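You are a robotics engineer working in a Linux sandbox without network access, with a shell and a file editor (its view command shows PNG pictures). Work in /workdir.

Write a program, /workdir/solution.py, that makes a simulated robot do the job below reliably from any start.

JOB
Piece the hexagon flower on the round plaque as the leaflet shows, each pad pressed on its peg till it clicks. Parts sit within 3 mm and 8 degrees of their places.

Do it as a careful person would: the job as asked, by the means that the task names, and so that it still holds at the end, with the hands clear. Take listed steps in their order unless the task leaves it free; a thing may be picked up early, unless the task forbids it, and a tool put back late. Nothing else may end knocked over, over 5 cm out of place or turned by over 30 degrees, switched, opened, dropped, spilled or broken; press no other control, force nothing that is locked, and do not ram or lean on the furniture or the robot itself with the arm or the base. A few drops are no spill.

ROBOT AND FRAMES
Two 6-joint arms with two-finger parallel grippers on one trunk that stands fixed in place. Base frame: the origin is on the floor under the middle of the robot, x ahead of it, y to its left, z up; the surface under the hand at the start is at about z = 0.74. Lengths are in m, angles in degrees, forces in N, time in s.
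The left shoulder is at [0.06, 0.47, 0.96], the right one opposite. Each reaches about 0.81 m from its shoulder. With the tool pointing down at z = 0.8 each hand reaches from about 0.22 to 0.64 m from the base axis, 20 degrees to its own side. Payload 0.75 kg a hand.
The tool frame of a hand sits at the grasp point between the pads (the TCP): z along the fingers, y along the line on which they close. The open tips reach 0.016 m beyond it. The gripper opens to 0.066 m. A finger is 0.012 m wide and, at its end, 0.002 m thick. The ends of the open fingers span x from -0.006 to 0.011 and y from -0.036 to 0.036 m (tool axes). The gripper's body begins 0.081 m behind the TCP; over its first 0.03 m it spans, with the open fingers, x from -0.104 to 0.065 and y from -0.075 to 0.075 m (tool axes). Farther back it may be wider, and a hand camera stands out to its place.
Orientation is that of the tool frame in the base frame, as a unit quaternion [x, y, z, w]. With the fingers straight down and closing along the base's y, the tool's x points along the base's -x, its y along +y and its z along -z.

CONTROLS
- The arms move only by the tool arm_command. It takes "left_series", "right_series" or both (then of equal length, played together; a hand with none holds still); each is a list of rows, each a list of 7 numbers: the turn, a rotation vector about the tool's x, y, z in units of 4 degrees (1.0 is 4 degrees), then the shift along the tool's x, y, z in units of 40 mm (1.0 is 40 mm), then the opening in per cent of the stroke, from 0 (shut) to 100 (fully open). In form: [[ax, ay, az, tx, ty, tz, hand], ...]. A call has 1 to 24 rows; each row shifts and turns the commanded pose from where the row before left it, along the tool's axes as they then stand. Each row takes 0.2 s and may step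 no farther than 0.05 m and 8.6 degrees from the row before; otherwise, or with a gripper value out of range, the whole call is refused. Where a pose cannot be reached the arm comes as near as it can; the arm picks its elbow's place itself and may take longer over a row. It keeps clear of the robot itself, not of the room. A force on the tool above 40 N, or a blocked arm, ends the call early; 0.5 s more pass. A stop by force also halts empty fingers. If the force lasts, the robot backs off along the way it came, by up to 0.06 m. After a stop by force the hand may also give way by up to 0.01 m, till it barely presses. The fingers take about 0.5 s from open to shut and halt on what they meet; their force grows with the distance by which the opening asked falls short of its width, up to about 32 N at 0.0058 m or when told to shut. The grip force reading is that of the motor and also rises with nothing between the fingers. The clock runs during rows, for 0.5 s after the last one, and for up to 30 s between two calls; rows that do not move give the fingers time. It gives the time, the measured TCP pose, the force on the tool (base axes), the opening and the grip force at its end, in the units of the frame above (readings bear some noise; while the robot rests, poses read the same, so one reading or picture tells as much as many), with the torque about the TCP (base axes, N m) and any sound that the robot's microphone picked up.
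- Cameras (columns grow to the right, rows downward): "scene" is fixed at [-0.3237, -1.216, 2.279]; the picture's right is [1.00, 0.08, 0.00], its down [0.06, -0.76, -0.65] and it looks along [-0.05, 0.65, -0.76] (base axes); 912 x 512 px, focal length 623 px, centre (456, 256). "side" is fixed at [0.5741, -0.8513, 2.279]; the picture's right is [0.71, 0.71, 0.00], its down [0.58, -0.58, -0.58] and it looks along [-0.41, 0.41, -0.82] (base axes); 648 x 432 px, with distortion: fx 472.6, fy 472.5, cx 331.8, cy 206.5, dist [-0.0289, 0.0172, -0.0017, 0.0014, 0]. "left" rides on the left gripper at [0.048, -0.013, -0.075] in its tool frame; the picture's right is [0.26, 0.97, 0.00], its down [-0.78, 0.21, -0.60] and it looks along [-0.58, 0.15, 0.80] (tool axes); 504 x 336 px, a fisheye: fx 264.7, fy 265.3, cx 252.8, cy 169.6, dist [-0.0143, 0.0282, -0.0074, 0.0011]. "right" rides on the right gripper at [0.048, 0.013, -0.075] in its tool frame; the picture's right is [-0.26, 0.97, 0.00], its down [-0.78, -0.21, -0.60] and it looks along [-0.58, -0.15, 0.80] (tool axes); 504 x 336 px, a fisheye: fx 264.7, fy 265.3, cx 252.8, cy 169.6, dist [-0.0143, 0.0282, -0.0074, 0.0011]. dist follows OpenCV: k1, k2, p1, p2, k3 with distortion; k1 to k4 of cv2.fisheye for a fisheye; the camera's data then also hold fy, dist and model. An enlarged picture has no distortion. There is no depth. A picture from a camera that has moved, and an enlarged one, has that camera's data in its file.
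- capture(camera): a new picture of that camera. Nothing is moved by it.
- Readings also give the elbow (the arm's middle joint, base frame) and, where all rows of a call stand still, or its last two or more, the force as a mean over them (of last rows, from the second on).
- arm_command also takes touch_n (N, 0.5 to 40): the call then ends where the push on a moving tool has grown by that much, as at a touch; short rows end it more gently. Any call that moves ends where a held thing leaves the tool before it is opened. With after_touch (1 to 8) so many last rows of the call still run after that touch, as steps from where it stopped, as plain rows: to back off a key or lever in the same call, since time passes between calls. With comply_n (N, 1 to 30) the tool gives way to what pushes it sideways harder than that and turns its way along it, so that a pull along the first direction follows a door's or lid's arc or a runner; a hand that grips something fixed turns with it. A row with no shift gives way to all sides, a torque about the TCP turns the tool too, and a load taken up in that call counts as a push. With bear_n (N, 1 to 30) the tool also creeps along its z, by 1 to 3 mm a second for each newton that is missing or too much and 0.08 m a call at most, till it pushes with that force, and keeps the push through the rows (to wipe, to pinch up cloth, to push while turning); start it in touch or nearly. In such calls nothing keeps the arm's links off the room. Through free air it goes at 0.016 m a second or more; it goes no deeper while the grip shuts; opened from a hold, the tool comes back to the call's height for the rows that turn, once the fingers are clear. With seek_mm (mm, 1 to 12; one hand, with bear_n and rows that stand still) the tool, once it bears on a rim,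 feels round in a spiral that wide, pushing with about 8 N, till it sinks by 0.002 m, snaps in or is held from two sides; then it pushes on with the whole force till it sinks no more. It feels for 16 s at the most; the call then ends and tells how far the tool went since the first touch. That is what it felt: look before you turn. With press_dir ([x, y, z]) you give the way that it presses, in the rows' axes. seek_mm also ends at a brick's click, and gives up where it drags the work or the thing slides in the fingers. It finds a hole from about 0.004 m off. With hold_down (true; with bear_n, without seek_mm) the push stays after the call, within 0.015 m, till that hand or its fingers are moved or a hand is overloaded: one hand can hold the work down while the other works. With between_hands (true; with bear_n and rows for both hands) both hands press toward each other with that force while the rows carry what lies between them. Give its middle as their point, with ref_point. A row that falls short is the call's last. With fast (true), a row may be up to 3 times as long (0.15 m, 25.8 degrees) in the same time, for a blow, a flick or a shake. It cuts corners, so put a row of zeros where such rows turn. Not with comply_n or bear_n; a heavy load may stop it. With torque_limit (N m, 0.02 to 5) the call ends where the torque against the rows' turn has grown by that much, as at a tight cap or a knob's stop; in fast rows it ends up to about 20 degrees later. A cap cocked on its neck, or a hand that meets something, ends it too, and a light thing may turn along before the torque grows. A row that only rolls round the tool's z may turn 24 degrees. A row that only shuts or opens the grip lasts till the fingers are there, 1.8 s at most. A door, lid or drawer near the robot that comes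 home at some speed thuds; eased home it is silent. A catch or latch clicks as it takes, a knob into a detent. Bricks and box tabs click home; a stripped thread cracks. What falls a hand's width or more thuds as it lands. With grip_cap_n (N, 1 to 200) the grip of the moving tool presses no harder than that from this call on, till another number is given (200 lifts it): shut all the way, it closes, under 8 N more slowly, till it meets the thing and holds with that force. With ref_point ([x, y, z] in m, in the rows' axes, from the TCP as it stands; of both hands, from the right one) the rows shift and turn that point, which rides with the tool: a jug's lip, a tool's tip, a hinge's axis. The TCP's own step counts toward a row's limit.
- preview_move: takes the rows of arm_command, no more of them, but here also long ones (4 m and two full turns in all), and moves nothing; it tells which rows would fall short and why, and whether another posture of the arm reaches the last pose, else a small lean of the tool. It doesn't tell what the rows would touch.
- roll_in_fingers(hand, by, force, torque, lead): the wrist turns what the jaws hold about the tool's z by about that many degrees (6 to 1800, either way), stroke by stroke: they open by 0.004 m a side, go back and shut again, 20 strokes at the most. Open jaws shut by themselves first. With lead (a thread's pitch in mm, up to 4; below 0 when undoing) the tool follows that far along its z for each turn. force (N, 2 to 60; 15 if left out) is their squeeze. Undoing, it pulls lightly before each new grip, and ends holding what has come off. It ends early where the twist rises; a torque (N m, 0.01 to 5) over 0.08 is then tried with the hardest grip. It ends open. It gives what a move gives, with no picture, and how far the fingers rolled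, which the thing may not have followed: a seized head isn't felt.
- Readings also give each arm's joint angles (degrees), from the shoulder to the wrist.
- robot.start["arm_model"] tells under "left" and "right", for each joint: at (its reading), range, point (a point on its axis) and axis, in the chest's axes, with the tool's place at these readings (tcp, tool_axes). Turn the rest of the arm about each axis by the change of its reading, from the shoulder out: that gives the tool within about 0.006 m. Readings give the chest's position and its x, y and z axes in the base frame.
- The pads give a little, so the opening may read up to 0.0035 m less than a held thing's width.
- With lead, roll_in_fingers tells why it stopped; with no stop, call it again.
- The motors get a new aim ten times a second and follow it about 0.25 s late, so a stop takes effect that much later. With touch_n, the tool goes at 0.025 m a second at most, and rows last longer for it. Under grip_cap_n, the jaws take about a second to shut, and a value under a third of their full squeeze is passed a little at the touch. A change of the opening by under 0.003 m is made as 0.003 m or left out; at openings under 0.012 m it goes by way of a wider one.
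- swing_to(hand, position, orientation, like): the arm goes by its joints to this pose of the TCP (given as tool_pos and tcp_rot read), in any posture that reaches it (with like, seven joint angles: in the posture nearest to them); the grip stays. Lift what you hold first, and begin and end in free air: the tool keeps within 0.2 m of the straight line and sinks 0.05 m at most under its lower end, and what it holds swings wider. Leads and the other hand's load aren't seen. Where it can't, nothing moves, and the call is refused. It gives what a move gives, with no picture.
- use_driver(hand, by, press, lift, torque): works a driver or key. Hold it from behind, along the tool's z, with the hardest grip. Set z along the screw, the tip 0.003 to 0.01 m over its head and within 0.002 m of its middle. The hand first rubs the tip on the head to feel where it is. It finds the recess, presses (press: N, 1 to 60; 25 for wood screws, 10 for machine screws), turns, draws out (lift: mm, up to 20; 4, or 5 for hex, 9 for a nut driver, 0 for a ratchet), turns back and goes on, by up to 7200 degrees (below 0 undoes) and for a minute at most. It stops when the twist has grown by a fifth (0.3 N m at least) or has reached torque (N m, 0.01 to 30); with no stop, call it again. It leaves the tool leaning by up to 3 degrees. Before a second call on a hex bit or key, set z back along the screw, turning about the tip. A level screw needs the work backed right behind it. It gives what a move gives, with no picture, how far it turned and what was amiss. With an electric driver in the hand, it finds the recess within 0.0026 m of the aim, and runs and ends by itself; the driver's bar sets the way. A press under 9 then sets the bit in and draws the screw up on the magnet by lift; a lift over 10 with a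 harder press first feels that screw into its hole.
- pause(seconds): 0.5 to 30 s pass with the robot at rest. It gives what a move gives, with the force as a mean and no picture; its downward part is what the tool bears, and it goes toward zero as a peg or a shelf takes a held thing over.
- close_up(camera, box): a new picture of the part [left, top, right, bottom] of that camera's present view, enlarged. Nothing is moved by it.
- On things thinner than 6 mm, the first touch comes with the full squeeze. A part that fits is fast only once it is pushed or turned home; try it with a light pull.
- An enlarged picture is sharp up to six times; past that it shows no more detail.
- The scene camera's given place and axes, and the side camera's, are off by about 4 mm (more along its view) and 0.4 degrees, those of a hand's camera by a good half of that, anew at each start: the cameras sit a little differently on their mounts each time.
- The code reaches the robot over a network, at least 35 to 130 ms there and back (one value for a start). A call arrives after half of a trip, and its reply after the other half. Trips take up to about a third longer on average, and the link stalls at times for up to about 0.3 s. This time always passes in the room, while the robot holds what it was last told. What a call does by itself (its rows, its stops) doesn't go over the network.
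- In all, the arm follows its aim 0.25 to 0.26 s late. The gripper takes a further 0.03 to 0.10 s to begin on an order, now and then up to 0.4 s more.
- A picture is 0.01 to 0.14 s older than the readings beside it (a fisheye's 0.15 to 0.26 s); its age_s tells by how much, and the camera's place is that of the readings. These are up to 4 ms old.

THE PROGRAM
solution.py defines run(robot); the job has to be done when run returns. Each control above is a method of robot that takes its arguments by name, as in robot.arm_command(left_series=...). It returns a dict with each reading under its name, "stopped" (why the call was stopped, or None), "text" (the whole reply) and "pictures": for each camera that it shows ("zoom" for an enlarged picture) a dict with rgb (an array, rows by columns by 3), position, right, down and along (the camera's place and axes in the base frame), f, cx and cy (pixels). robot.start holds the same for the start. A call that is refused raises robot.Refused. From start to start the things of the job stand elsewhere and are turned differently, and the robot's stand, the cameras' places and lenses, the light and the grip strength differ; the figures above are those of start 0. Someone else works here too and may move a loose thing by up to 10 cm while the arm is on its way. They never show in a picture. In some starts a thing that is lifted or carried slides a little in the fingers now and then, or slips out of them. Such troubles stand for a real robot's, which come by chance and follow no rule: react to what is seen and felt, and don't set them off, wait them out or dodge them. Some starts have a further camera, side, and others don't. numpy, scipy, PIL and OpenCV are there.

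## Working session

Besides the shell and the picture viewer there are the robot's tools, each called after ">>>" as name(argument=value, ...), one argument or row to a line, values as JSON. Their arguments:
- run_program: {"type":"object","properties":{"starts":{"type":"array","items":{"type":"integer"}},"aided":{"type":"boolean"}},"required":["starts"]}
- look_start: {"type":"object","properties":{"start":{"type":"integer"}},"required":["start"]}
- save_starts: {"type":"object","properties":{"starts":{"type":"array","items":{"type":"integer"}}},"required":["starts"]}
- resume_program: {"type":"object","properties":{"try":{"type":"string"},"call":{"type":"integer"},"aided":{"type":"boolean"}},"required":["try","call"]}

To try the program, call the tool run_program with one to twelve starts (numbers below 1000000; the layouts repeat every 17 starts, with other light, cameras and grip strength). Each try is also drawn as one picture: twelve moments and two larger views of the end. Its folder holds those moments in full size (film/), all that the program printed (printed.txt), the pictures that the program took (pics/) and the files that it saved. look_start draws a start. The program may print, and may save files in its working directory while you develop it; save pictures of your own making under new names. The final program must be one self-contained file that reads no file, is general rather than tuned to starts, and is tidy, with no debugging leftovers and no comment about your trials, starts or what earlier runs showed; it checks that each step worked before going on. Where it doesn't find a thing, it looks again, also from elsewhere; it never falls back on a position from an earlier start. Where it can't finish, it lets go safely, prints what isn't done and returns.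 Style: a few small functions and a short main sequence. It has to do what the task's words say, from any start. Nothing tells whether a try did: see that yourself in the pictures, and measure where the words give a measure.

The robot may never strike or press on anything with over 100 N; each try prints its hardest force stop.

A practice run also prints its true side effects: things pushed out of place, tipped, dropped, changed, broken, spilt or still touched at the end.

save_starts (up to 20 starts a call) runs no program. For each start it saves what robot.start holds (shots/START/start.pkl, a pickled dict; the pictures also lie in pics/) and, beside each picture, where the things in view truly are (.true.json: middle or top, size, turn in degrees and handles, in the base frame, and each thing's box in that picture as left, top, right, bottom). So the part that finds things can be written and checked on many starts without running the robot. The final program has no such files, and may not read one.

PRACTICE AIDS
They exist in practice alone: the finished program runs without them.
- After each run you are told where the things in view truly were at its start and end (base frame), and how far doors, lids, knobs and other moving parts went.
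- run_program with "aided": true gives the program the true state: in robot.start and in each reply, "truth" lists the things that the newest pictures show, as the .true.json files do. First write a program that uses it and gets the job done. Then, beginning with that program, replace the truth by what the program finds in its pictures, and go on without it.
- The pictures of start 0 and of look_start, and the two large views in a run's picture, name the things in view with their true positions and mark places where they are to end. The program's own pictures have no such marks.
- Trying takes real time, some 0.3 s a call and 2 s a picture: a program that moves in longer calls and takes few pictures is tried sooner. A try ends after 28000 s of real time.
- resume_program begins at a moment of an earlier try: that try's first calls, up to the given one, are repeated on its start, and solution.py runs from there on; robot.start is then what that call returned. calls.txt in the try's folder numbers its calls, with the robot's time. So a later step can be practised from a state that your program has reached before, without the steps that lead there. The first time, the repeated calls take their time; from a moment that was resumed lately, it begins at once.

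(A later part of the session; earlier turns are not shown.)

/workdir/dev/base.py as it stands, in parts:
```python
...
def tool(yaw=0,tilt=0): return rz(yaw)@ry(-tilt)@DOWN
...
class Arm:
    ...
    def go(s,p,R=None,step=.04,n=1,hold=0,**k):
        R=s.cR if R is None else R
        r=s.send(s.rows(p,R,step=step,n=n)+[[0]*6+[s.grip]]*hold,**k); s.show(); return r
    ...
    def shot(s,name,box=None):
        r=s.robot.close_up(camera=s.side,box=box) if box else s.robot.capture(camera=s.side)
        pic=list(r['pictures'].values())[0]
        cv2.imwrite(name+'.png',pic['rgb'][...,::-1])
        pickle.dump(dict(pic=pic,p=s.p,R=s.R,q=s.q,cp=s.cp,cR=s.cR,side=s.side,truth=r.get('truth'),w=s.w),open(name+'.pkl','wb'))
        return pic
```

```bash
cd /workdir; cut -c1-170 runs/003_start0/printed.txt | head -62; cat > dev/mont.py <<'E'
import sys,cv2,numpy as np
out=sys.argv[1]; n=int(sys.argv[2]); fs=sys.argv[3:]
ims=[cv2.imread(f) for f in fs]
h=max(i.shape[0] for i in ims); w=max(i.shape[1] for i in ims)
T=[]
for f,i in zip(fs,ims):
    t=np.zeros((h,w,3),np.uint8); t[:i.shape[0],:i.shape[1]]=i; cv2.putText(t,f.split('/')[-1][:-4],(4,16),0,.55,(0,255,255),1); T.append(t)
while len(T)%n: T.append(T[0]*0)
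M=np.vstack([np.hstack(T[k:k+n]) for k in range(0,len(T),n)])
if M.shape[1]>1600: M=cv2.resize(M,None,fx=1600/M.shape[1],fy=1600/M.shape[1],interpolation=cv2.INTER_AREA)
cv2.imwrite(out,M)
E
cd runs/003_start0; python3 ../../dev/mont.py ../../v/m.png 3 p0.png p1.png p2.png p3.png p5.png p6.png a0.png a2.png a3.png;  python3 ../../dev/mont.py ../../v/m2.png 3 pz1.png pz3.png pz5.png az1.png az2.png az3.png
```

```text
 right t 1.8 cmd [ 0.3  -0.25  1.  ] err mm [0.7 1.3 0.6] deg [ 0.2 -0.  -0.1] F [4.9 5.9 2.2] w 0.066 q [ 42.5  -4.9   0.  107.2   0.2  77.7  42.5] 
 left t 3.2 cmd [0.36 0.3  0.95] err mm [ 2.4  0.3 -0.5] deg [ 0.3  0.2 -0. ] F [ 9.9 -4.   0.8] w 0.066 q [ 29.3   1.7   0.  109.6  -0.1  69.1  29.3] 
clock: 3.2
left_tool_pos: [0.3624, 0.3003, 0.9495]
left_tcp_rot: [0.0, 1.0, 0.003, -0.002]
left_contact_force: [9.9, -4.0, 0.8]
left_torque: [-0.03, 0.07, -0.11]
left_grip_width: 0.066
left_gripper_force: 0.0
left_joint angles: [29.3, 1.7, 0.0, 109.6, -0.1, 69.1, 29.3]
left_elbow: [0.12, 0.4361, 1.2579]
right_tool_pos: [0.3, -0.2493, 0.9997]
right_tcp_rot: [0.001, 1.0, 0.002, -0.001]
right_contact_force: [6.1, 7.5, 1.5]
right_torque: [-0.1, 0.04, -0.11]
right_grip_width: 0.066
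right_gripper_force: 0.1
right_joint angles: [42.5, -5.0, 0.0, 107.5, 0.2, 77.6, 42.4]
right_elbow: [0.084, -0.448, 1.264]
left joints allow a turn about the tool's z of: [200.0, -140.0]
chest position: [-0.0001, -0.0001, 0.96]
chest axes: [[1.0, 0.0, 0.0], [0.0, 1.0, 0.0], [0.0, 0.0, 1.0]]
[]
 left t 4.0 cmd [0.36 0.3  0.95] err mm [ 2.1  0.4 -1. ] deg [ 0.2  0.2 -0. ] F [ 8.7 -4.5 -0.1] w 0.066 q [ 29.3   1.6   0.  109.8  -0.1  68.9  29.4] 
 left t 4.7 cmd [0.36 0.3  0.95] err mm [ 1.9  0.5 -1. ] deg [ 0.2  0.2 -0. ] F [ 8.8 -4.1  0. ] w 0.066 q [ 29.4   1.6   0.  109.8  -0.1  68.9  29.4] 
 left t 5.5 cmd [0.36 0.3  0.95] err mm [ 1.5  0.7 -1.2] deg [ 0.2  0.2 -0. ] F [ 8.4 -4.1 -0.3] w 0.066 q [ 29.4   1.6   0.  109.9  -0.1  68.9  29.4] 
 left t 6.3 cmd [0.361 0.3   0.95 ] err mm [ 0.5  0.7 -1.2] deg [ 0.2  0.2 -0. ] F [ 4.3 -2.  -0.7] w 0.066 q [ 29.4   1.5   0.  109.9  -0.1  68.9  29.4] 
 left t 7.1 cmd [0.362 0.3   0.95 ] err mm [-0.5  0.7 -1.1] deg [ 0.2  0.2 -0. ] F [ 0.9  0.5 -1.2] w 0.066 q [ 29.4   1.5   0.  109.9  -0.1  68.9  29.4] 
 left t 7.9 cmd [0.363 0.3   0.95 ] err mm [-1.5  0.7 -1. ] deg [ 0.2  0.1 -0. ] F [-2.1  1.2 -2.2] w 0.066 q [ 29.4   1.5   0.  109.9  -0.1  68.9  29.4] 
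 left t 8.6 cmd [0.364 0.3   0.95 ] err mm [-2.4  0.6 -0.9] deg [0.2 0.1 0.1] F [-6.3  3.7 -3.4] w 0.066 q [ 29.4   1.5   0.  109.8  -0.1  68.9  29.4] 
 left t 9.4 cmd [0.365 0.3   0.95 ] err mm [-3.2  0.5 -0.8] deg [0.2 0.1 0.1] F [-7.6  3.1 -2.1] w 0.066 q [ 29.4   1.5   0.  109.8  -0.1  68.9  29.4] 
 left t 10.2 cmd [0.366 0.3   0.95 ] err mm [-2.7 -0.2 -0.2] deg [0.1 0.  0.1] F [-9.   4.  -1.9] w 0.066 q [ 29.4   1.7   0.  109.5  -0.1  68.9  29.4] 
 left t 11.0 cmd [0.365 0.3   0.95 ] err mm [-1.5 -0.2  0. ] deg [0.1 0.  0.1] F [-5.6  2.7 -2.6] w 0.066 q [ 29.4   1.7   0.  109.5  -0.1  68.9  29.4] 
 left t 11.8 cmd [0.364 0.3   0.95 ] err mm [-0.4 -0.3  0.1] deg [0.1 0.  0.1] F [-3.1  0.4  0.9] w 0.066 q [ 29.3   1.7   0.  109.4  -0.1  68.9  29.4] 
 left t 12.5 cmd [0.363 0.3   0.95 ] err mm [ 0.7 -0.3  0.1] deg [ 0.1 -0.1  0.1] F [ 1.3 -1.8  1.3] w 0.066 q [ 29.3   1.7   0.  109.4  -0.1  68.9  29.4] 
 left t 13.3 cmd [0.362 0.3   0.95 ] err mm [ 1.8 -0.3  0.1] deg [ 0.1 -0.1  0.1] F [ 3.6 -2.6  0. ] w 0.066 q [ 29.3   1.7   0.  109.5  -0.1  68.8  29.4] 
 left t 14.1 cmd [0.361 0.3   0.95 ] err mm [ 2.8 -0.3  0. ] deg [ 0.  -0.1  0.1] F [ 6.4 -3.1  1. ] w 0.066 q [ 29.3   1.7   0.  109.5  -0.1  68.8  29.4] 
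 left t 14.9 cmd [0.36 0.3  0.95] err mm [ 3.1 -0.1 -1. ] deg [0.1 0.  0.1] F [ 7.7 -4.7  1.1] w 0.066 q [ 29.3   1.7   0.  109.7  -0.1  68.7  29.4] 
 left t 15.7 cmd [0.359 0.3   0.95 ] err mm [ 2.7  0.7 -2. ] deg [0.2 0.2 0.1] F [ 9.9 -4.9  0.5] w 0.066 q [ 29.3   1.6   0.  110.   -0.1  68.6  29.4] 
 left t 16.4 cmd [0.358 0.3   0.95 ] err mm [ 3.4  0.8 -2. ] deg [0.2 0.2 0.2] F [ 9.6 -4.3  0.9] w 0.066 q [ 29.3   1.6   0.  110.1  -0.1  68.6  29.5] 
 left t 17.2 cmd [0.358 0.301 0.95 ] err mm [ 2.7  0.  -2.2] deg [0.2 0.2 0.2] F [ 9.8 -4.1  1.4] w 0.066 q [ 29.4   1.4   0.  110.3  -0.1  68.6  29.6] 
 left t 18.0 cmd [0.358 0.302 0.95 ] err mm [ 2.  -0.7 -2. ] deg [0.2 0.2 0.2] F [ 9.2 -4.7  0.1] w 0.066 q [ 29.4   1.3   0.  110.5  -0.1  68.6  29.6] 
 left t 18.8 cmd [0.358 0.303 0.95 ] err mm [ 1.7 -1.5 -2. ] deg [0.2 0.2 0.2] F [ 8.6 -4.7  0.7] w 0.066 q [ 29.4   1.2   0.  110.5  -0.1  68.6  29.6] 
 left t 19.6 cmd [0.358 0.304 0.95 ] err mm [ 0.4 -1.6 -1.9] deg [0.2 0.1 0.2] F [ 8.7 -6.2  1.4] w 0.066 q [ 29.4   1.    0.  110.8  -0.1  68.5  29.6] 
 left t 20.3 cmd [0.358 0.305 0.95 ] err mm [ 0.3 -2.6 -1.8] deg [0.2 0.1 0.2] F [ 8.1 -5.8  0.4] w 0.066 q [ 29.4   0.9   0.  110.8  -0.1  68.5  29.6] 
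 left t 21.1 cmd [0.358 0.306 0.95 ] err mm [ 0.9 -2.3 -1.6] deg [0.2 0.1 0.2] F [ 6.9 -4.7 -0.7] w 0.066 q [ 29.1   0.9   0.  110.8  -0.1  68.5  29.4] 
 left t 21.9 cmd [0.358 0.305 0.95 ] err mm [ 0.8 -1.2 -1.6] deg [0.2 0.2 0.2] F [ 6.  -4.7 -2.8] w 0.066 q [ 29.1   0.9   0.  110.8  -0.1  68.6  29.4] 
 left t 22.7 cmd [0.358 0.304 0.95 ] err mm [ 0.7 -0.1 -1.5] deg [0.2 0.2 0.2] F [ 5.1 -2.6 -1.7] w 0.066 q [ 29.1   0.9   0.  110.9  -0.1  68.6  29.4] 
 left t 23.5 cmd [0.358 0.303 0.95 ] err mm [ 0.6  0.9 -1.5] deg [0.2 0.2 0.2] F [ 3.2 -3.2 -2.3] w 0.066 q [ 29.1   0.9   0.  110.9  -0.1  68.6  29.4] 
 left t 24.2 cmd [0.358 0.302 0.95 ] err mm [ 0.5  2.  -1.4] deg [0.2 0.2 0.2] F [ 1.8 -0.6 -2.1] w 0.066 q [ 29.1   0.9   0.  110.9  -0.1  68.6  29.4] 
 left t 25.0 cmd [0.358 0.301 0.95 ] err mm [ 0.4  2.8 -1.3] deg [0.2 0.2 0.2] F [ 1.5  0.8 -1.2] w 0.066 q [ 29.1   0.8   0.  110.8  -0.1  68.6  29.4] 
 left t 25.8 cmd [0.358 0.3   0.95 ] err mm [-0.1  2.8 -1.3] deg [0.2 0.2 0.2] F [-0.1  1.9 -1.7] w 0.066 q [ 29.4   0.8   0.  110.8  -0.1  68.6  29.5] 
 left t 26.6 cmd [0.358 0.299 0.95 ] err mm [-0.1  3.7 -1.3] deg [0.2 0.2 0.2] F [-2.3  2.3 -1.6] w 0.066 q [ 29.4   0.8   0.  110.8  -0.1  68.6  29.5] 
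 left t 27.4 cmd [0.358 0.298 0.95 ] err mm [-0.3  4.2 -1.3] deg [0.2 0.2 0.2] F [-2.9  2.5 -3.1] w 0.066 q [ 29.5   0.8   0.  110.8  -0.1  68.6  29.7] 
 left t 28.1 cmd [0.358 0.298 0.952] err mm [-1.1  3.3 -3.1] deg [0.3 0.3 0.2] F [-4.8  3.5 -3.3] w 0.066 q [ 29.7   0.8   0.  110.8  -0.1  68.8  29.8] 
 left t 28.9 cmd [0.358 0.298 0.954] err mm [-1.   3.2 -3.6] deg [0.3 0.5 0.2] F [-4.3  3.4 -3.9] w 0.066 q [ 29.7   0.8   0.  110.5  -0.1  69.2  29.9] 
 left t 29.7 cmd [0.358 0.298 0.956] err mm [-1.2  3.2 -4.8] deg [0.5 0.5 0.2] F [-2.6  2.2 -5.9] w 0.066 q [ 29.7   0.8   0.  110.3  -0.1  69.6  29.9] 
 left t 30.5 cmd [0.358 0.298 0.958] err mm [-0.9  3.  -4.5] deg [0.6 0.6 0.2] F [-2.5  2.3 -5.5] w 0.066 q [ 29.7   0.8   0.  109.9  -0.1  70.1  29.9] 
 left t 31.3 cmd [0.358 0.298 0.96 ] err mm [-1.7  3.1 -6.4] deg [0.6 0.8 0.2] F [ 0.   1.5 -6.4] w 0.066 q [ 29.7   0.8   0.  109.9  -0.1  70.4  29.9] 
 left t 32.0 cmd [0.358 0.298 0.962] err mm [-1.6  2.9 -7.2] deg [0.6 0.8 0.2] F [-0.6  1.  -6.9] w 0.066 q [ 29.7   0.8   0.  109.6  -0.1  70.6  29.9] 
 left t 32.8 cmd [0.358 0.298 0.96 ] err mm [-1.3  2.7 -4.8] deg [0.5 0.7 0.2] F [-1.7  1.1 -4.2] w 0.066 q [ 29.7   0.8   0.  109.5  -0.1  70.6  29.9] 
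 left t 33.6 cmd [0.358 0.298 0.958] err mm [ 0.   2.1 -2.6] deg [0.3 0.3 0.2] F [ 0.6  0.3 -2.6] w 0.066 q [ 29.7   0.8   0.  109.5  -0.1  70.3  29.9] 
```

View /workdir/v/m.png

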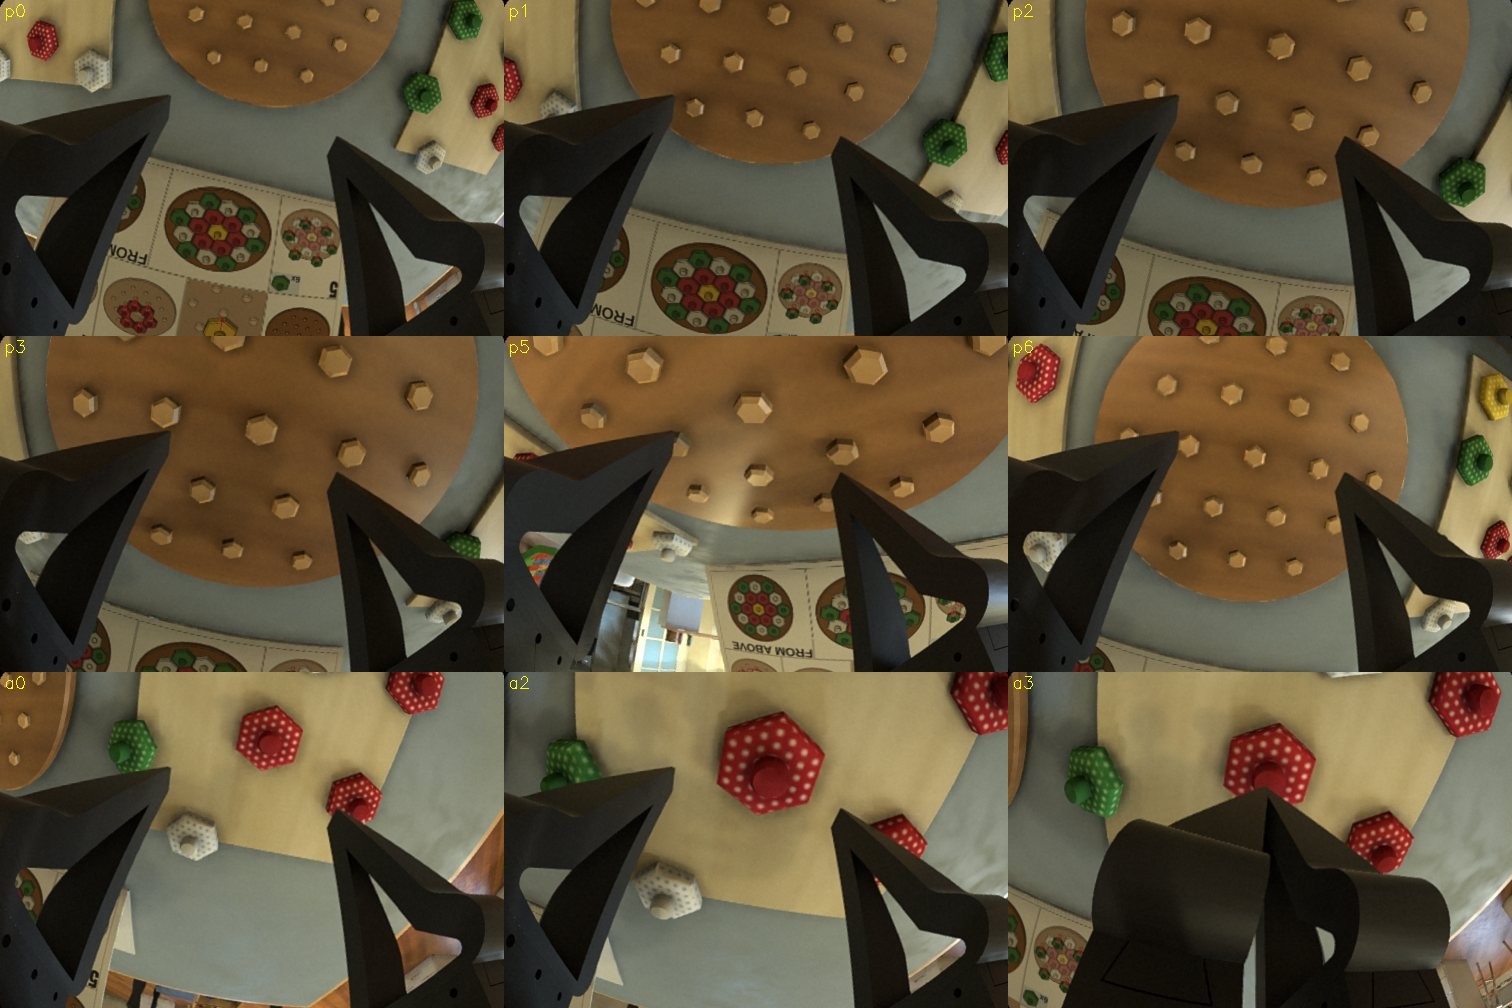

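View /workdir/v/m2.png

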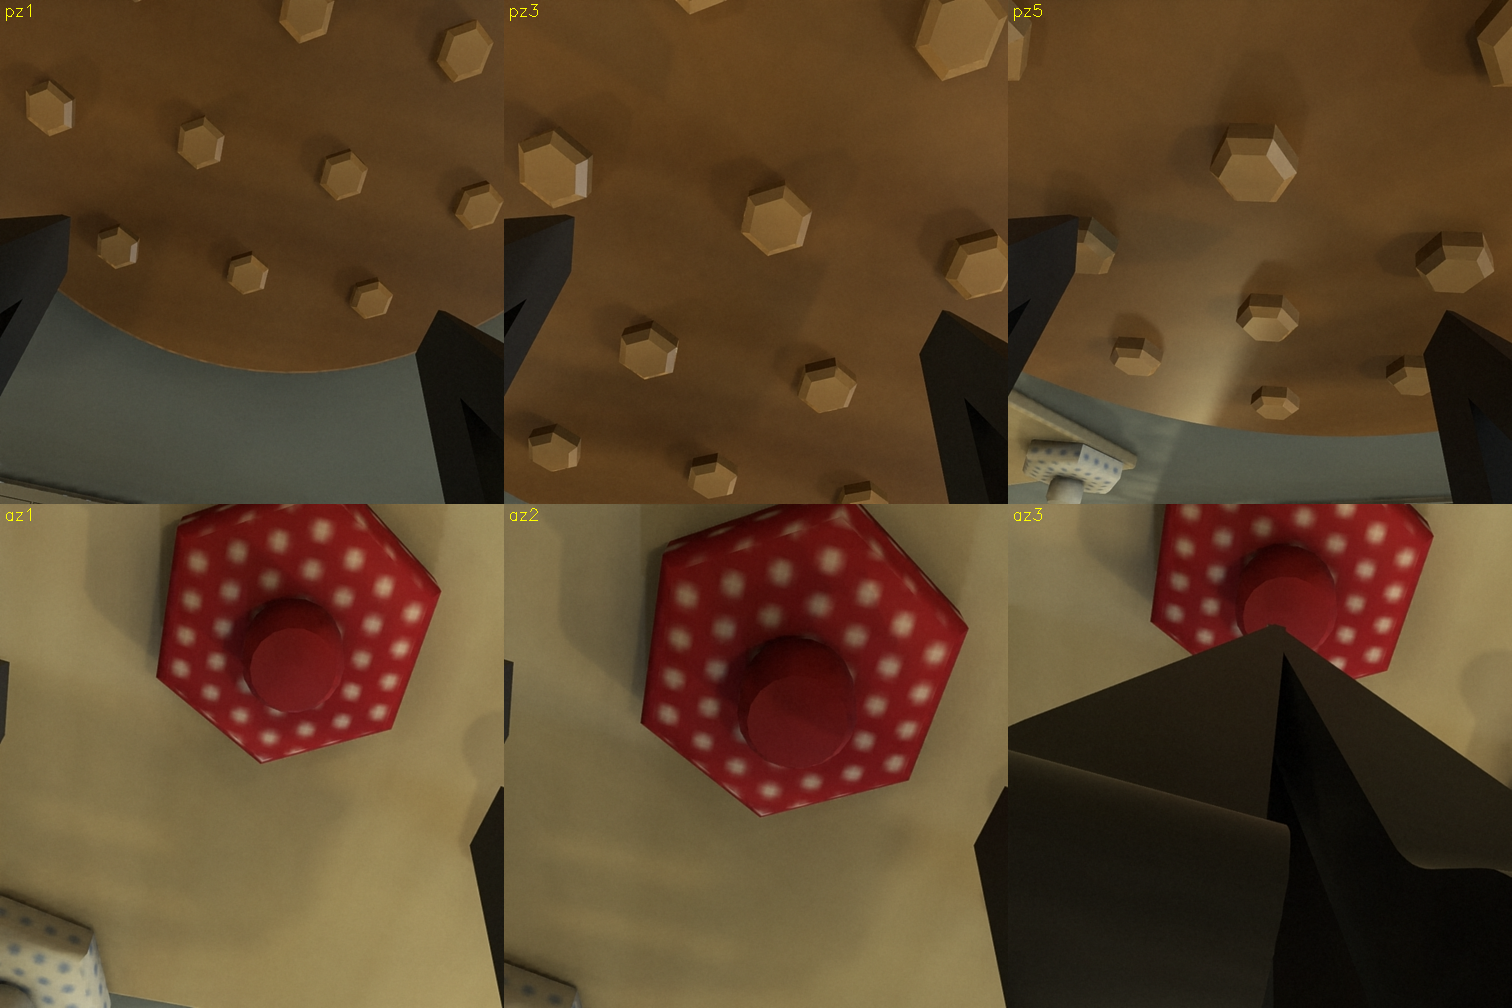

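```bash
cd /workdir
cat > dev/geo.py <<'E'
import numpy as np, cv2, pickle
from scipy.optimize import least_squares
from scipy.spatial.transform import Rotation as Rot
from scipy import ndimage as ndi
np.set_printoptions(precision=4, suppress=True, linewidth=200)
def project(pic,X):
    X=np.asarray(X,float); r=np.hypot(X[...,0],X[...,1])+1e-12
    if pic.get('model')=='fisheye':
        t=np.arctan2(r,X[...,2]); k=pic['dist']; s=t*(1+k[0]*t**2+k[1]*t**4+k[2]*t**6+k[3]*t**8)/r
    else: s=1/X[...,2]
    return np.stack([pic['cx']+pic['f']*s*X[...,0], pic['cy']+pic.get('fy',pic['f'])*s*X[...,1]],-1)
def camT(pic):
    T=np.eye(4); R=np.c_[pic['right'],pic['down'],pic['along']]; T[:3,:3]=Rot.from_matrix(R).as_matrix(); T[:3,3]=pic['position']; return T
def mk(R,p):
    T=np.eye(4); T[:3,:3]=R; T[:3,3]=p; return T
def ap(T,X): return np.asarray(X)@T[:3,:3].T+T[:3,3]
def rz(d): return Rot.from_euler('z',d,degrees=True).as_matrix()
def rect(pic,T,half,res,z=0):
    g=np.arange(-half,half+1e-9,res); x,y=np.meshgrid(g,g)
    uv=project(pic,ap(T,np.stack([x,y,z+0*x],-1))).astype(np.float32)
    return cv2.remap(pic['rgb'],uv[...,0],uv[...,1],cv2.INTER_CUBIC),g
def lattice(rmin,rmax):
    return np.array([[i+j/2,j*3**.5/2,0] for i in range(-5,6) for j in range(-5,6) if rmin<=max(abs(i),abs(j),abs(i+j))<=rmax])
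def pnp(pic,T,X,uv):
    def f(v): return (project(pic,ap(T@mk(Rot.from_rotvec(v[:3]).as_matrix(),v[3:]),X))-uv).ravel()
    s=least_squares(f,np.zeros(6),x_scale=[1,1,1,.03,.03,.03]); v=s.x
    return T@mk(Rot.from_rotvec(v[:3]).as_matrix(),v[3:]),s.fun.reshape(-1,2)
E
cat > /tmp/d.py <<'E'
import sys; sys.path.insert(0,'/workdir/dev')
from geo import *
d=pickle.load(open('runs/003_start0/az2.pkl','rb')); pic=d['pic']
print({k:v for k,v in pic.items() if k!='rgb'})
g=pic['rgb'][...,1].astype(float)
b=ndi.gaussian_filter(g,4)-ndi.gaussian_filter(g,10)
red=ndi.binary_erosion(ndi.binary_fill_holes(pic['rgb'][...,0]>1.8*g),iterations=10)
pk=np.argwhere((b==ndi.maximum_filter(b,15))&(b>12)&red)[:,::-1].astype(float)
uv=[]
for u,v in pk.astype(int):
    w=g[v-14:v+15,u-14:u+15]; w=np.clip(w-(w.max()+np.median(w))/2,0,None); c=ndi.center_of_mass(w); uv.append([u-14+c[1],v-14+c[0]])
uv=np.array(uv); print(len(uv))
# corners of ring 3
cor=np.array([[182,91],[327,56],[431,150],[390,259],[266,286],[164,211]],float)
P=.0075
X=np.array([[3*P*np.cos(a),-3*P*np.sin(a),0] for a in np.radians(np.arange(6)*60)])
T=np.linalg.inv(camT(pic))@mk(rz(150),[.371,.433,.76])
T,r=pnp(pic,T,X,cor); print(r)
D=lattice(2,3)*P; pr=project(pic,ap(T,D)); dd=np.linalg.norm(pr[:,None]-uv[None],axis=2); ok=dd.min(1)<10
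T,r=pnp(pic,T,D[ok],uv[dd.argmin(1)[ok]]); print(ok.sum(),r.std(0)); print(np.c_[D[ok,:2]/P,r]); print(camT(pic)@T)
im,gg=rect(pic,T,.035,.0001)
for k in range(-35,36,5):
    i=int((k+35)*10); cv2.line(im,(i,345),(i,355),(0,0,255)); cv2.line(im,(345,i),(355,i),(0,0,255))
cv2.imwrite('v/r.png',im[...,::-1])
E
python3 /tmp/d.py
```

```text
{'position': array([0.3284, 0.4178, 0.8701]), 'right': array([-0.2623,  0.9649, -0.0089]), 'down': array([0.7646, 0.2134, 0.6082]), 'along': array([ 0.5888,  0.1526, -0.7937]), 'f': 748.8, 'cx': 254.5, 'cy': 380.4, 'age_s': 0.198}Traceback (most recent call last):
  File "/tmp/d.py", line 11, in <module>
    w=g[v-14:v+15,u-14:u+15]; w=np.clip(w-(w.max()+np.median(w))/2,0,None); c=ndi.center_of_mass(w); uv.append([u-14+c[1],v-14+c[0]])
                                           ~~~~~^^
    return umr_maximum(a, axis, None, out, keepdims, initial, where)
ValueError: zero-size array to reduction operation maximum which has no identity
```

View /workdir/v/r.png

```text
The path /workdir/v/r.png does not exist. Please provide a valid path.
```

```bash
cd /workdir; sed -i 's/&red)\[:/\&red\&(np.mgrid[:504,:504].min(0)>15)\&(np.mgrid[:504,:504].max(0)<485))[:/' /tmp/d.py; python3 /tmp/d.py
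```

```text
{'position': array([0.3284, 0.4178, 0.8701]), 'right': array([-0.2623,  0.9649, -0.0089]), 'down': array([0.7646, 0.2134, 0.6082]), 'along': array([ 0.5888,  0.1526, -0.7937]), 'f': 748.8, 'cx': 254.5, 'cy': 380.4, 'age_s': 0.198}
32
[[-1.2969  2.5656]
 [ 0.1841 -4.2355]
 [ 1.8254  1.6298]
 [-3.6569  1.6029]
 [-0.4528 -2.9041]
 [ 3.2144  1.5598]]
28 [2.0135 1.8471]
[[-3.      0.     -3.3993  1.9128]
 [-2.5     0.866  -3.3666 -0.724 ]
 [-2.      1.7321 -2.3279 -2.1002]
 [-1.5     2.5981  0.1212 -3.2309]
 [-2.5    -0.866  -1.8531  2.6192]
 [-2.      0.     -2.9137  0.0741]
 [-0.5     2.5981  1.3157 -1.6296]
 [-2.     -1.7321  0.3902  2.4749]
 [-1.5    -0.866  -1.6183  0.3886]
 [ 0.      1.7321  4.9482 -2.0663]
 [ 0.5     2.5981  2.4364  0.2722]
 [-1.5    -2.5981  3.094   1.5518]
 [-1.     -1.7321 -0.3202 -0.1753]
 [ 1.      1.7321  1.7577  0.9342]
 [ 1.5     2.5981  2.2454  2.5593]
 [-0.5    -2.5981  2.1767 -0.4449]
 [ 0.     -1.7321 -0.3916 -0.1258]
 [ 1.5     0.866   1.1246  1.3105]
 [ 2.      1.7321  0.9719  2.7181]
 [ 0.5    -2.5981  0.9474 -1.3878]
 [ 1.     -1.7321 -0.5313 -1.2774]
 [ 1.5    -0.866  -0.304   0.6125]
 [ 2.      0.     -0.9106  0.2728]
 [ 2.5     0.866  -0.7825  2.3492]
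 [ 1.5    -2.5981  1.4759 -4.7177]
 [ 2.     -1.7321 -0.5255 -2.0012]
 [ 2.5    -0.866  -1.8577 -0.5845]
 [ 3.      0.     -2.1966  1.0289]]
[[-0.4297  0.8691  0.2449  0.3734]
 [-0.9    -0.4342 -0.0384  0.4352]
 [ 0.0729 -0.2369  0.9688  0.7556]
 [ 0.      0.      0.      1.    ]]
```

View /workdir/v/r.png

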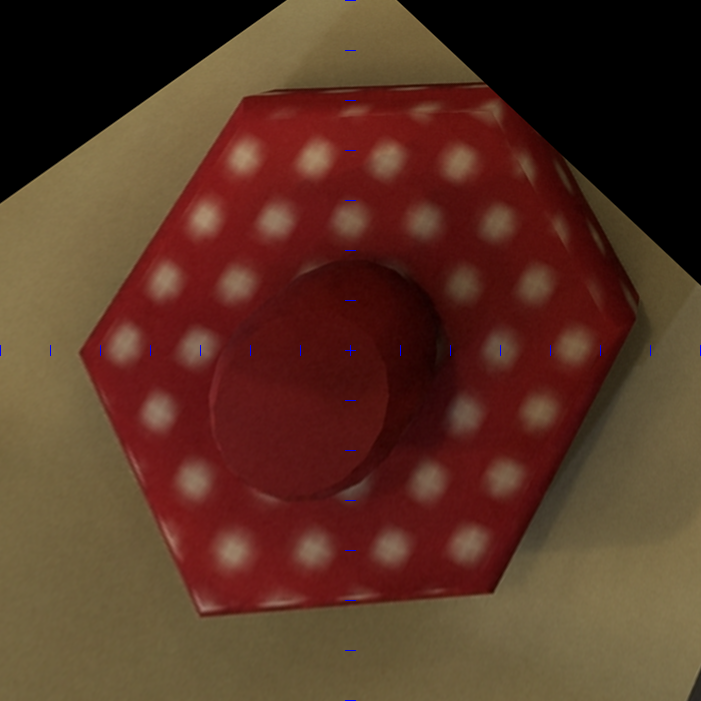

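```bash
cd /workdir; cat >> /tmp/d.py <<'E'
print('-----')
X=D[ok]; U=uv[dd.argmin(1)[ok]]
H,_=cv2.findHomography(X[:,:2],U); print('homog res',(cv2.perspectiveTransform(X[None,:,:2],H)[0]-U).std(0))
for ang in (0,60,120):
    Xr=X@rz(ang).T; T0=T@mk(rz(-ang),[0,0,0])
    def f(v): return (project(pic,ap(T0@mk(Rot.from_rotvec(v[:3]).as_matrix(),v[3:6]),Xr*[1,v[6],1]))-U).ravel()
    s=least_squares(f,[0,0,0,0,0,0,1],x_scale=[1,1,1,.03,.03,.03,1]); v=s.x; T1=T0@mk(Rot.from_rotvec(v[:3]).as_matrix(),v[3:6])
    print(ang,v[6],s.fun.std(),(camT(pic)@T1)[:3,2:].T)
    if s.fun.std()<.8:
        im,gg=rect(pic,T1,.035,.0001)
        for k in range(-35,36,5):
            i=int((k+35)*10); cv2.line(im,(i,345),(i,355),(0,0,255)); cv2.line(im,(345,i),(355,i),(0,0,255))
        cv2.imwrite('v/r.png',im[...,::-1])
E
python3 /tmp/d.py | sed -n '/-----/,$p'
```

```text
-----
homog res [1.0084 0.9434]
0 0.9430701873594225 1.7852513234871297 [[0.2147 0.0309 0.9762]
 [0.3722 0.4349 0.7584]]
60 1.1487063150554746 0.9794496795034237 [[ 0.0172 -0.0137  0.9998]
 [ 0.3792  0.4377  0.74  ]]
120 0.9443612577908749 1.7918683939640367 [[ 0.2051 -0.1051  0.9731]
 [ 0.3728  0.4349  0.7571]]
```

View /workdir/v/r.png

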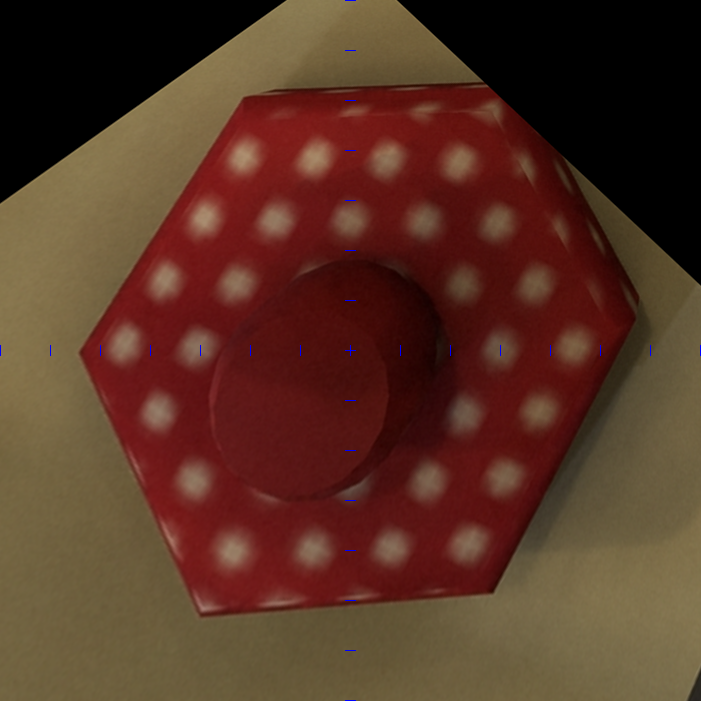

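```bash
cd /workdir; sed -i 's/if s.fun.std()<.8:/if ang==60:\n        print(np.c_[(Xr*[1,v[6],1])[:,:2]\/P,s.fun.reshape(-1,2)].round(1).tolist())/' /tmp/d.py; python3 /tmp/d.py | sed -n '/-----/,$p'
```

```text
-----
homog res [1.0084 0.9434]
0 0.9430701873594225 1.7852513234871297 [[0.2147 0.0309 0.9762]
 [0.3722 0.4349 0.7584]]
60 1.1487063150554746 0.9794496795034237 [[ 0.0172 -0.0137  0.9998]
 [ 0.3792  0.4377  0.74  ]]
[[-1.5, -3.0, -0.1, 1.8], [-2.0, -2.0, -0.5, 0.0], [-2.5, -1.0, -0.6, -0.4], [-3.0, 0.0, 0.1, -0.4], [-0.5, -3.0, 0.1, 1.3], [-1.0, -2.0, -0.7, -0.8], [-2.5, 1.0, -0.1, -0.1], [0.5, -3.0, 0.5, 0.9], [-0.0, -2.0, -0.4, -1.2], [-1.5, 1.0, 4.4, -2.5], [-2.0, 2.0, -0.2, 0.6], [1.5, -3.0, 0.7, 0.8], [1.0, -2.0, -0.6, -1.4], [-1.0, 2.0, 0.4, -0.3], [-1.5, 3.0, -1.3, 1.8], [2.0, -2.0, -0.2, 0.0], [1.5, -1.0, -0.7, -0.6], [0.0, 2.0, 1.0, -0.5], [-0.5, 3.0, -0.9, 0.9], [2.5, -1.0, -1.0, 0.8], [2.0, -0.0, -0.4, -0.6], [1.5, 1.0, 0.8, 0.1], [1.0, 2.0, 0.0, -1.1], [0.5, 3.0, -0.9, 0.4], [3.0, -0.0, 0.5, -0.3], [2.5, 1.0, 0.6, 0.3], [2.0, 2.0, 0.0, 0.1], [1.5, 3.0, -0.6, 0.4]]
120 0.9443612577908749 1.7918683939640367 [[ 0.2051 -0.1051  0.9731]
 [ 0.3728  0.4349  0.7571]]
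```

View /workdir/v/r.png

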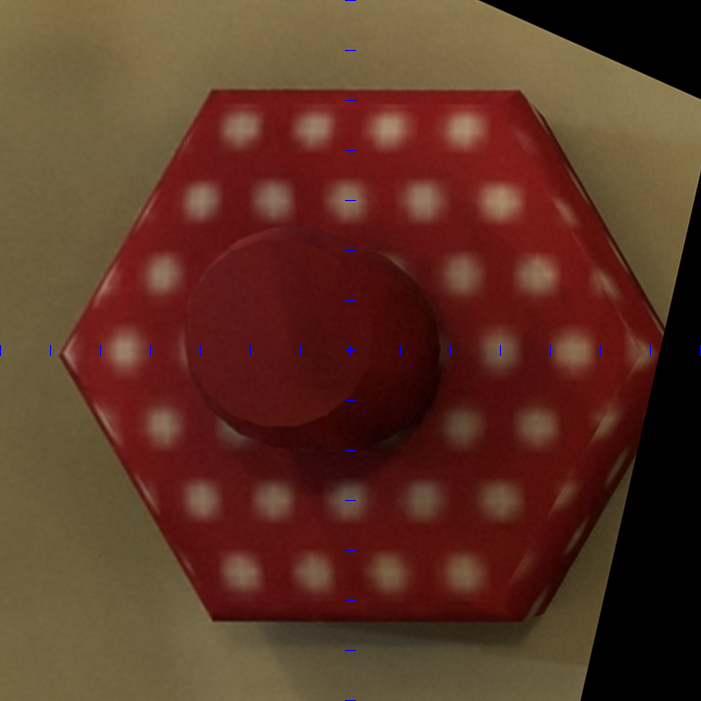

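```bash
cd /workdir; python3 - <<'E'
import cv2,numpy as np
T=[]
for i in range(17):
    im=cv2.imread(f'shots/{i}/pics/000_left.png')[:130]; cv2.putText(im,str(i),(4,126),0,.6,(0,255,255),2); T.append(im)
T.append(T[0]*0)
cv2.imwrite('v/m.png',np.vstack([np.hstack(T[k:k+3]) for k in range(0,18,3)]))
E
cat > dev/e2.py <<'E'
def run(robot):
    Arm.show=lambda s,t='':None
    L=Arm(robot,'left'); R=Arm(robot,'right')
    tr=robot.start['truth']; pl=np.array(tr[0]['centre']); P=[np.array(t['centre']) for t in tr[1:]]
    R.go([.25,-.3,1.0],tool())
    for A,sg in ((L,1),(R,-1)):
        s=A.side[0]
        A.go([.42,pl[1]+sg*.30,.98],tool(0,-25),hold=1); A.shot(s+'s0')
        A.go([.45,pl[1]+sg*.30,.90],tool(0,-15),hold=1); A.shot(s+'s1')
        for k,i in enumerate((0,7,8) if sg>0 else (1,9,12)):
            p=P[i]
            for j,h in enumerate((.86,.80)):
                A.go([p[0]+.005,p[1],h],tool(-sg*15*k,0),hold=1); A.shot(f'{s}p{k}{j}')
            A.go([p[0]+.005,p[1],.88])
        if sg>0:
            yaw=np.degrees(np.arctan2(pl[1]-.47,pl[0]-.06))
            A.go([pl[0],pl[1]+.05,.95],tool(yaw,0),hold=1); A.shot('q0')
            A.go([pl[0],pl[1],.87],tool(yaw,10),hold=1); A.shot('q1')
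            A.go([pl[0],pl[1],.80],tool(yaw,20),hold=1); A.shot('q2')
            A.go([pl[0]-.05,pl[1]+.05,.80],tool(yaw+30,0),hold=1); A.shot('q3')
        A.go([.3,sg*.35,1.0],tool())
E
cat dev/base.py dev/e2.py > solution.py
```

```text
(no output)
```

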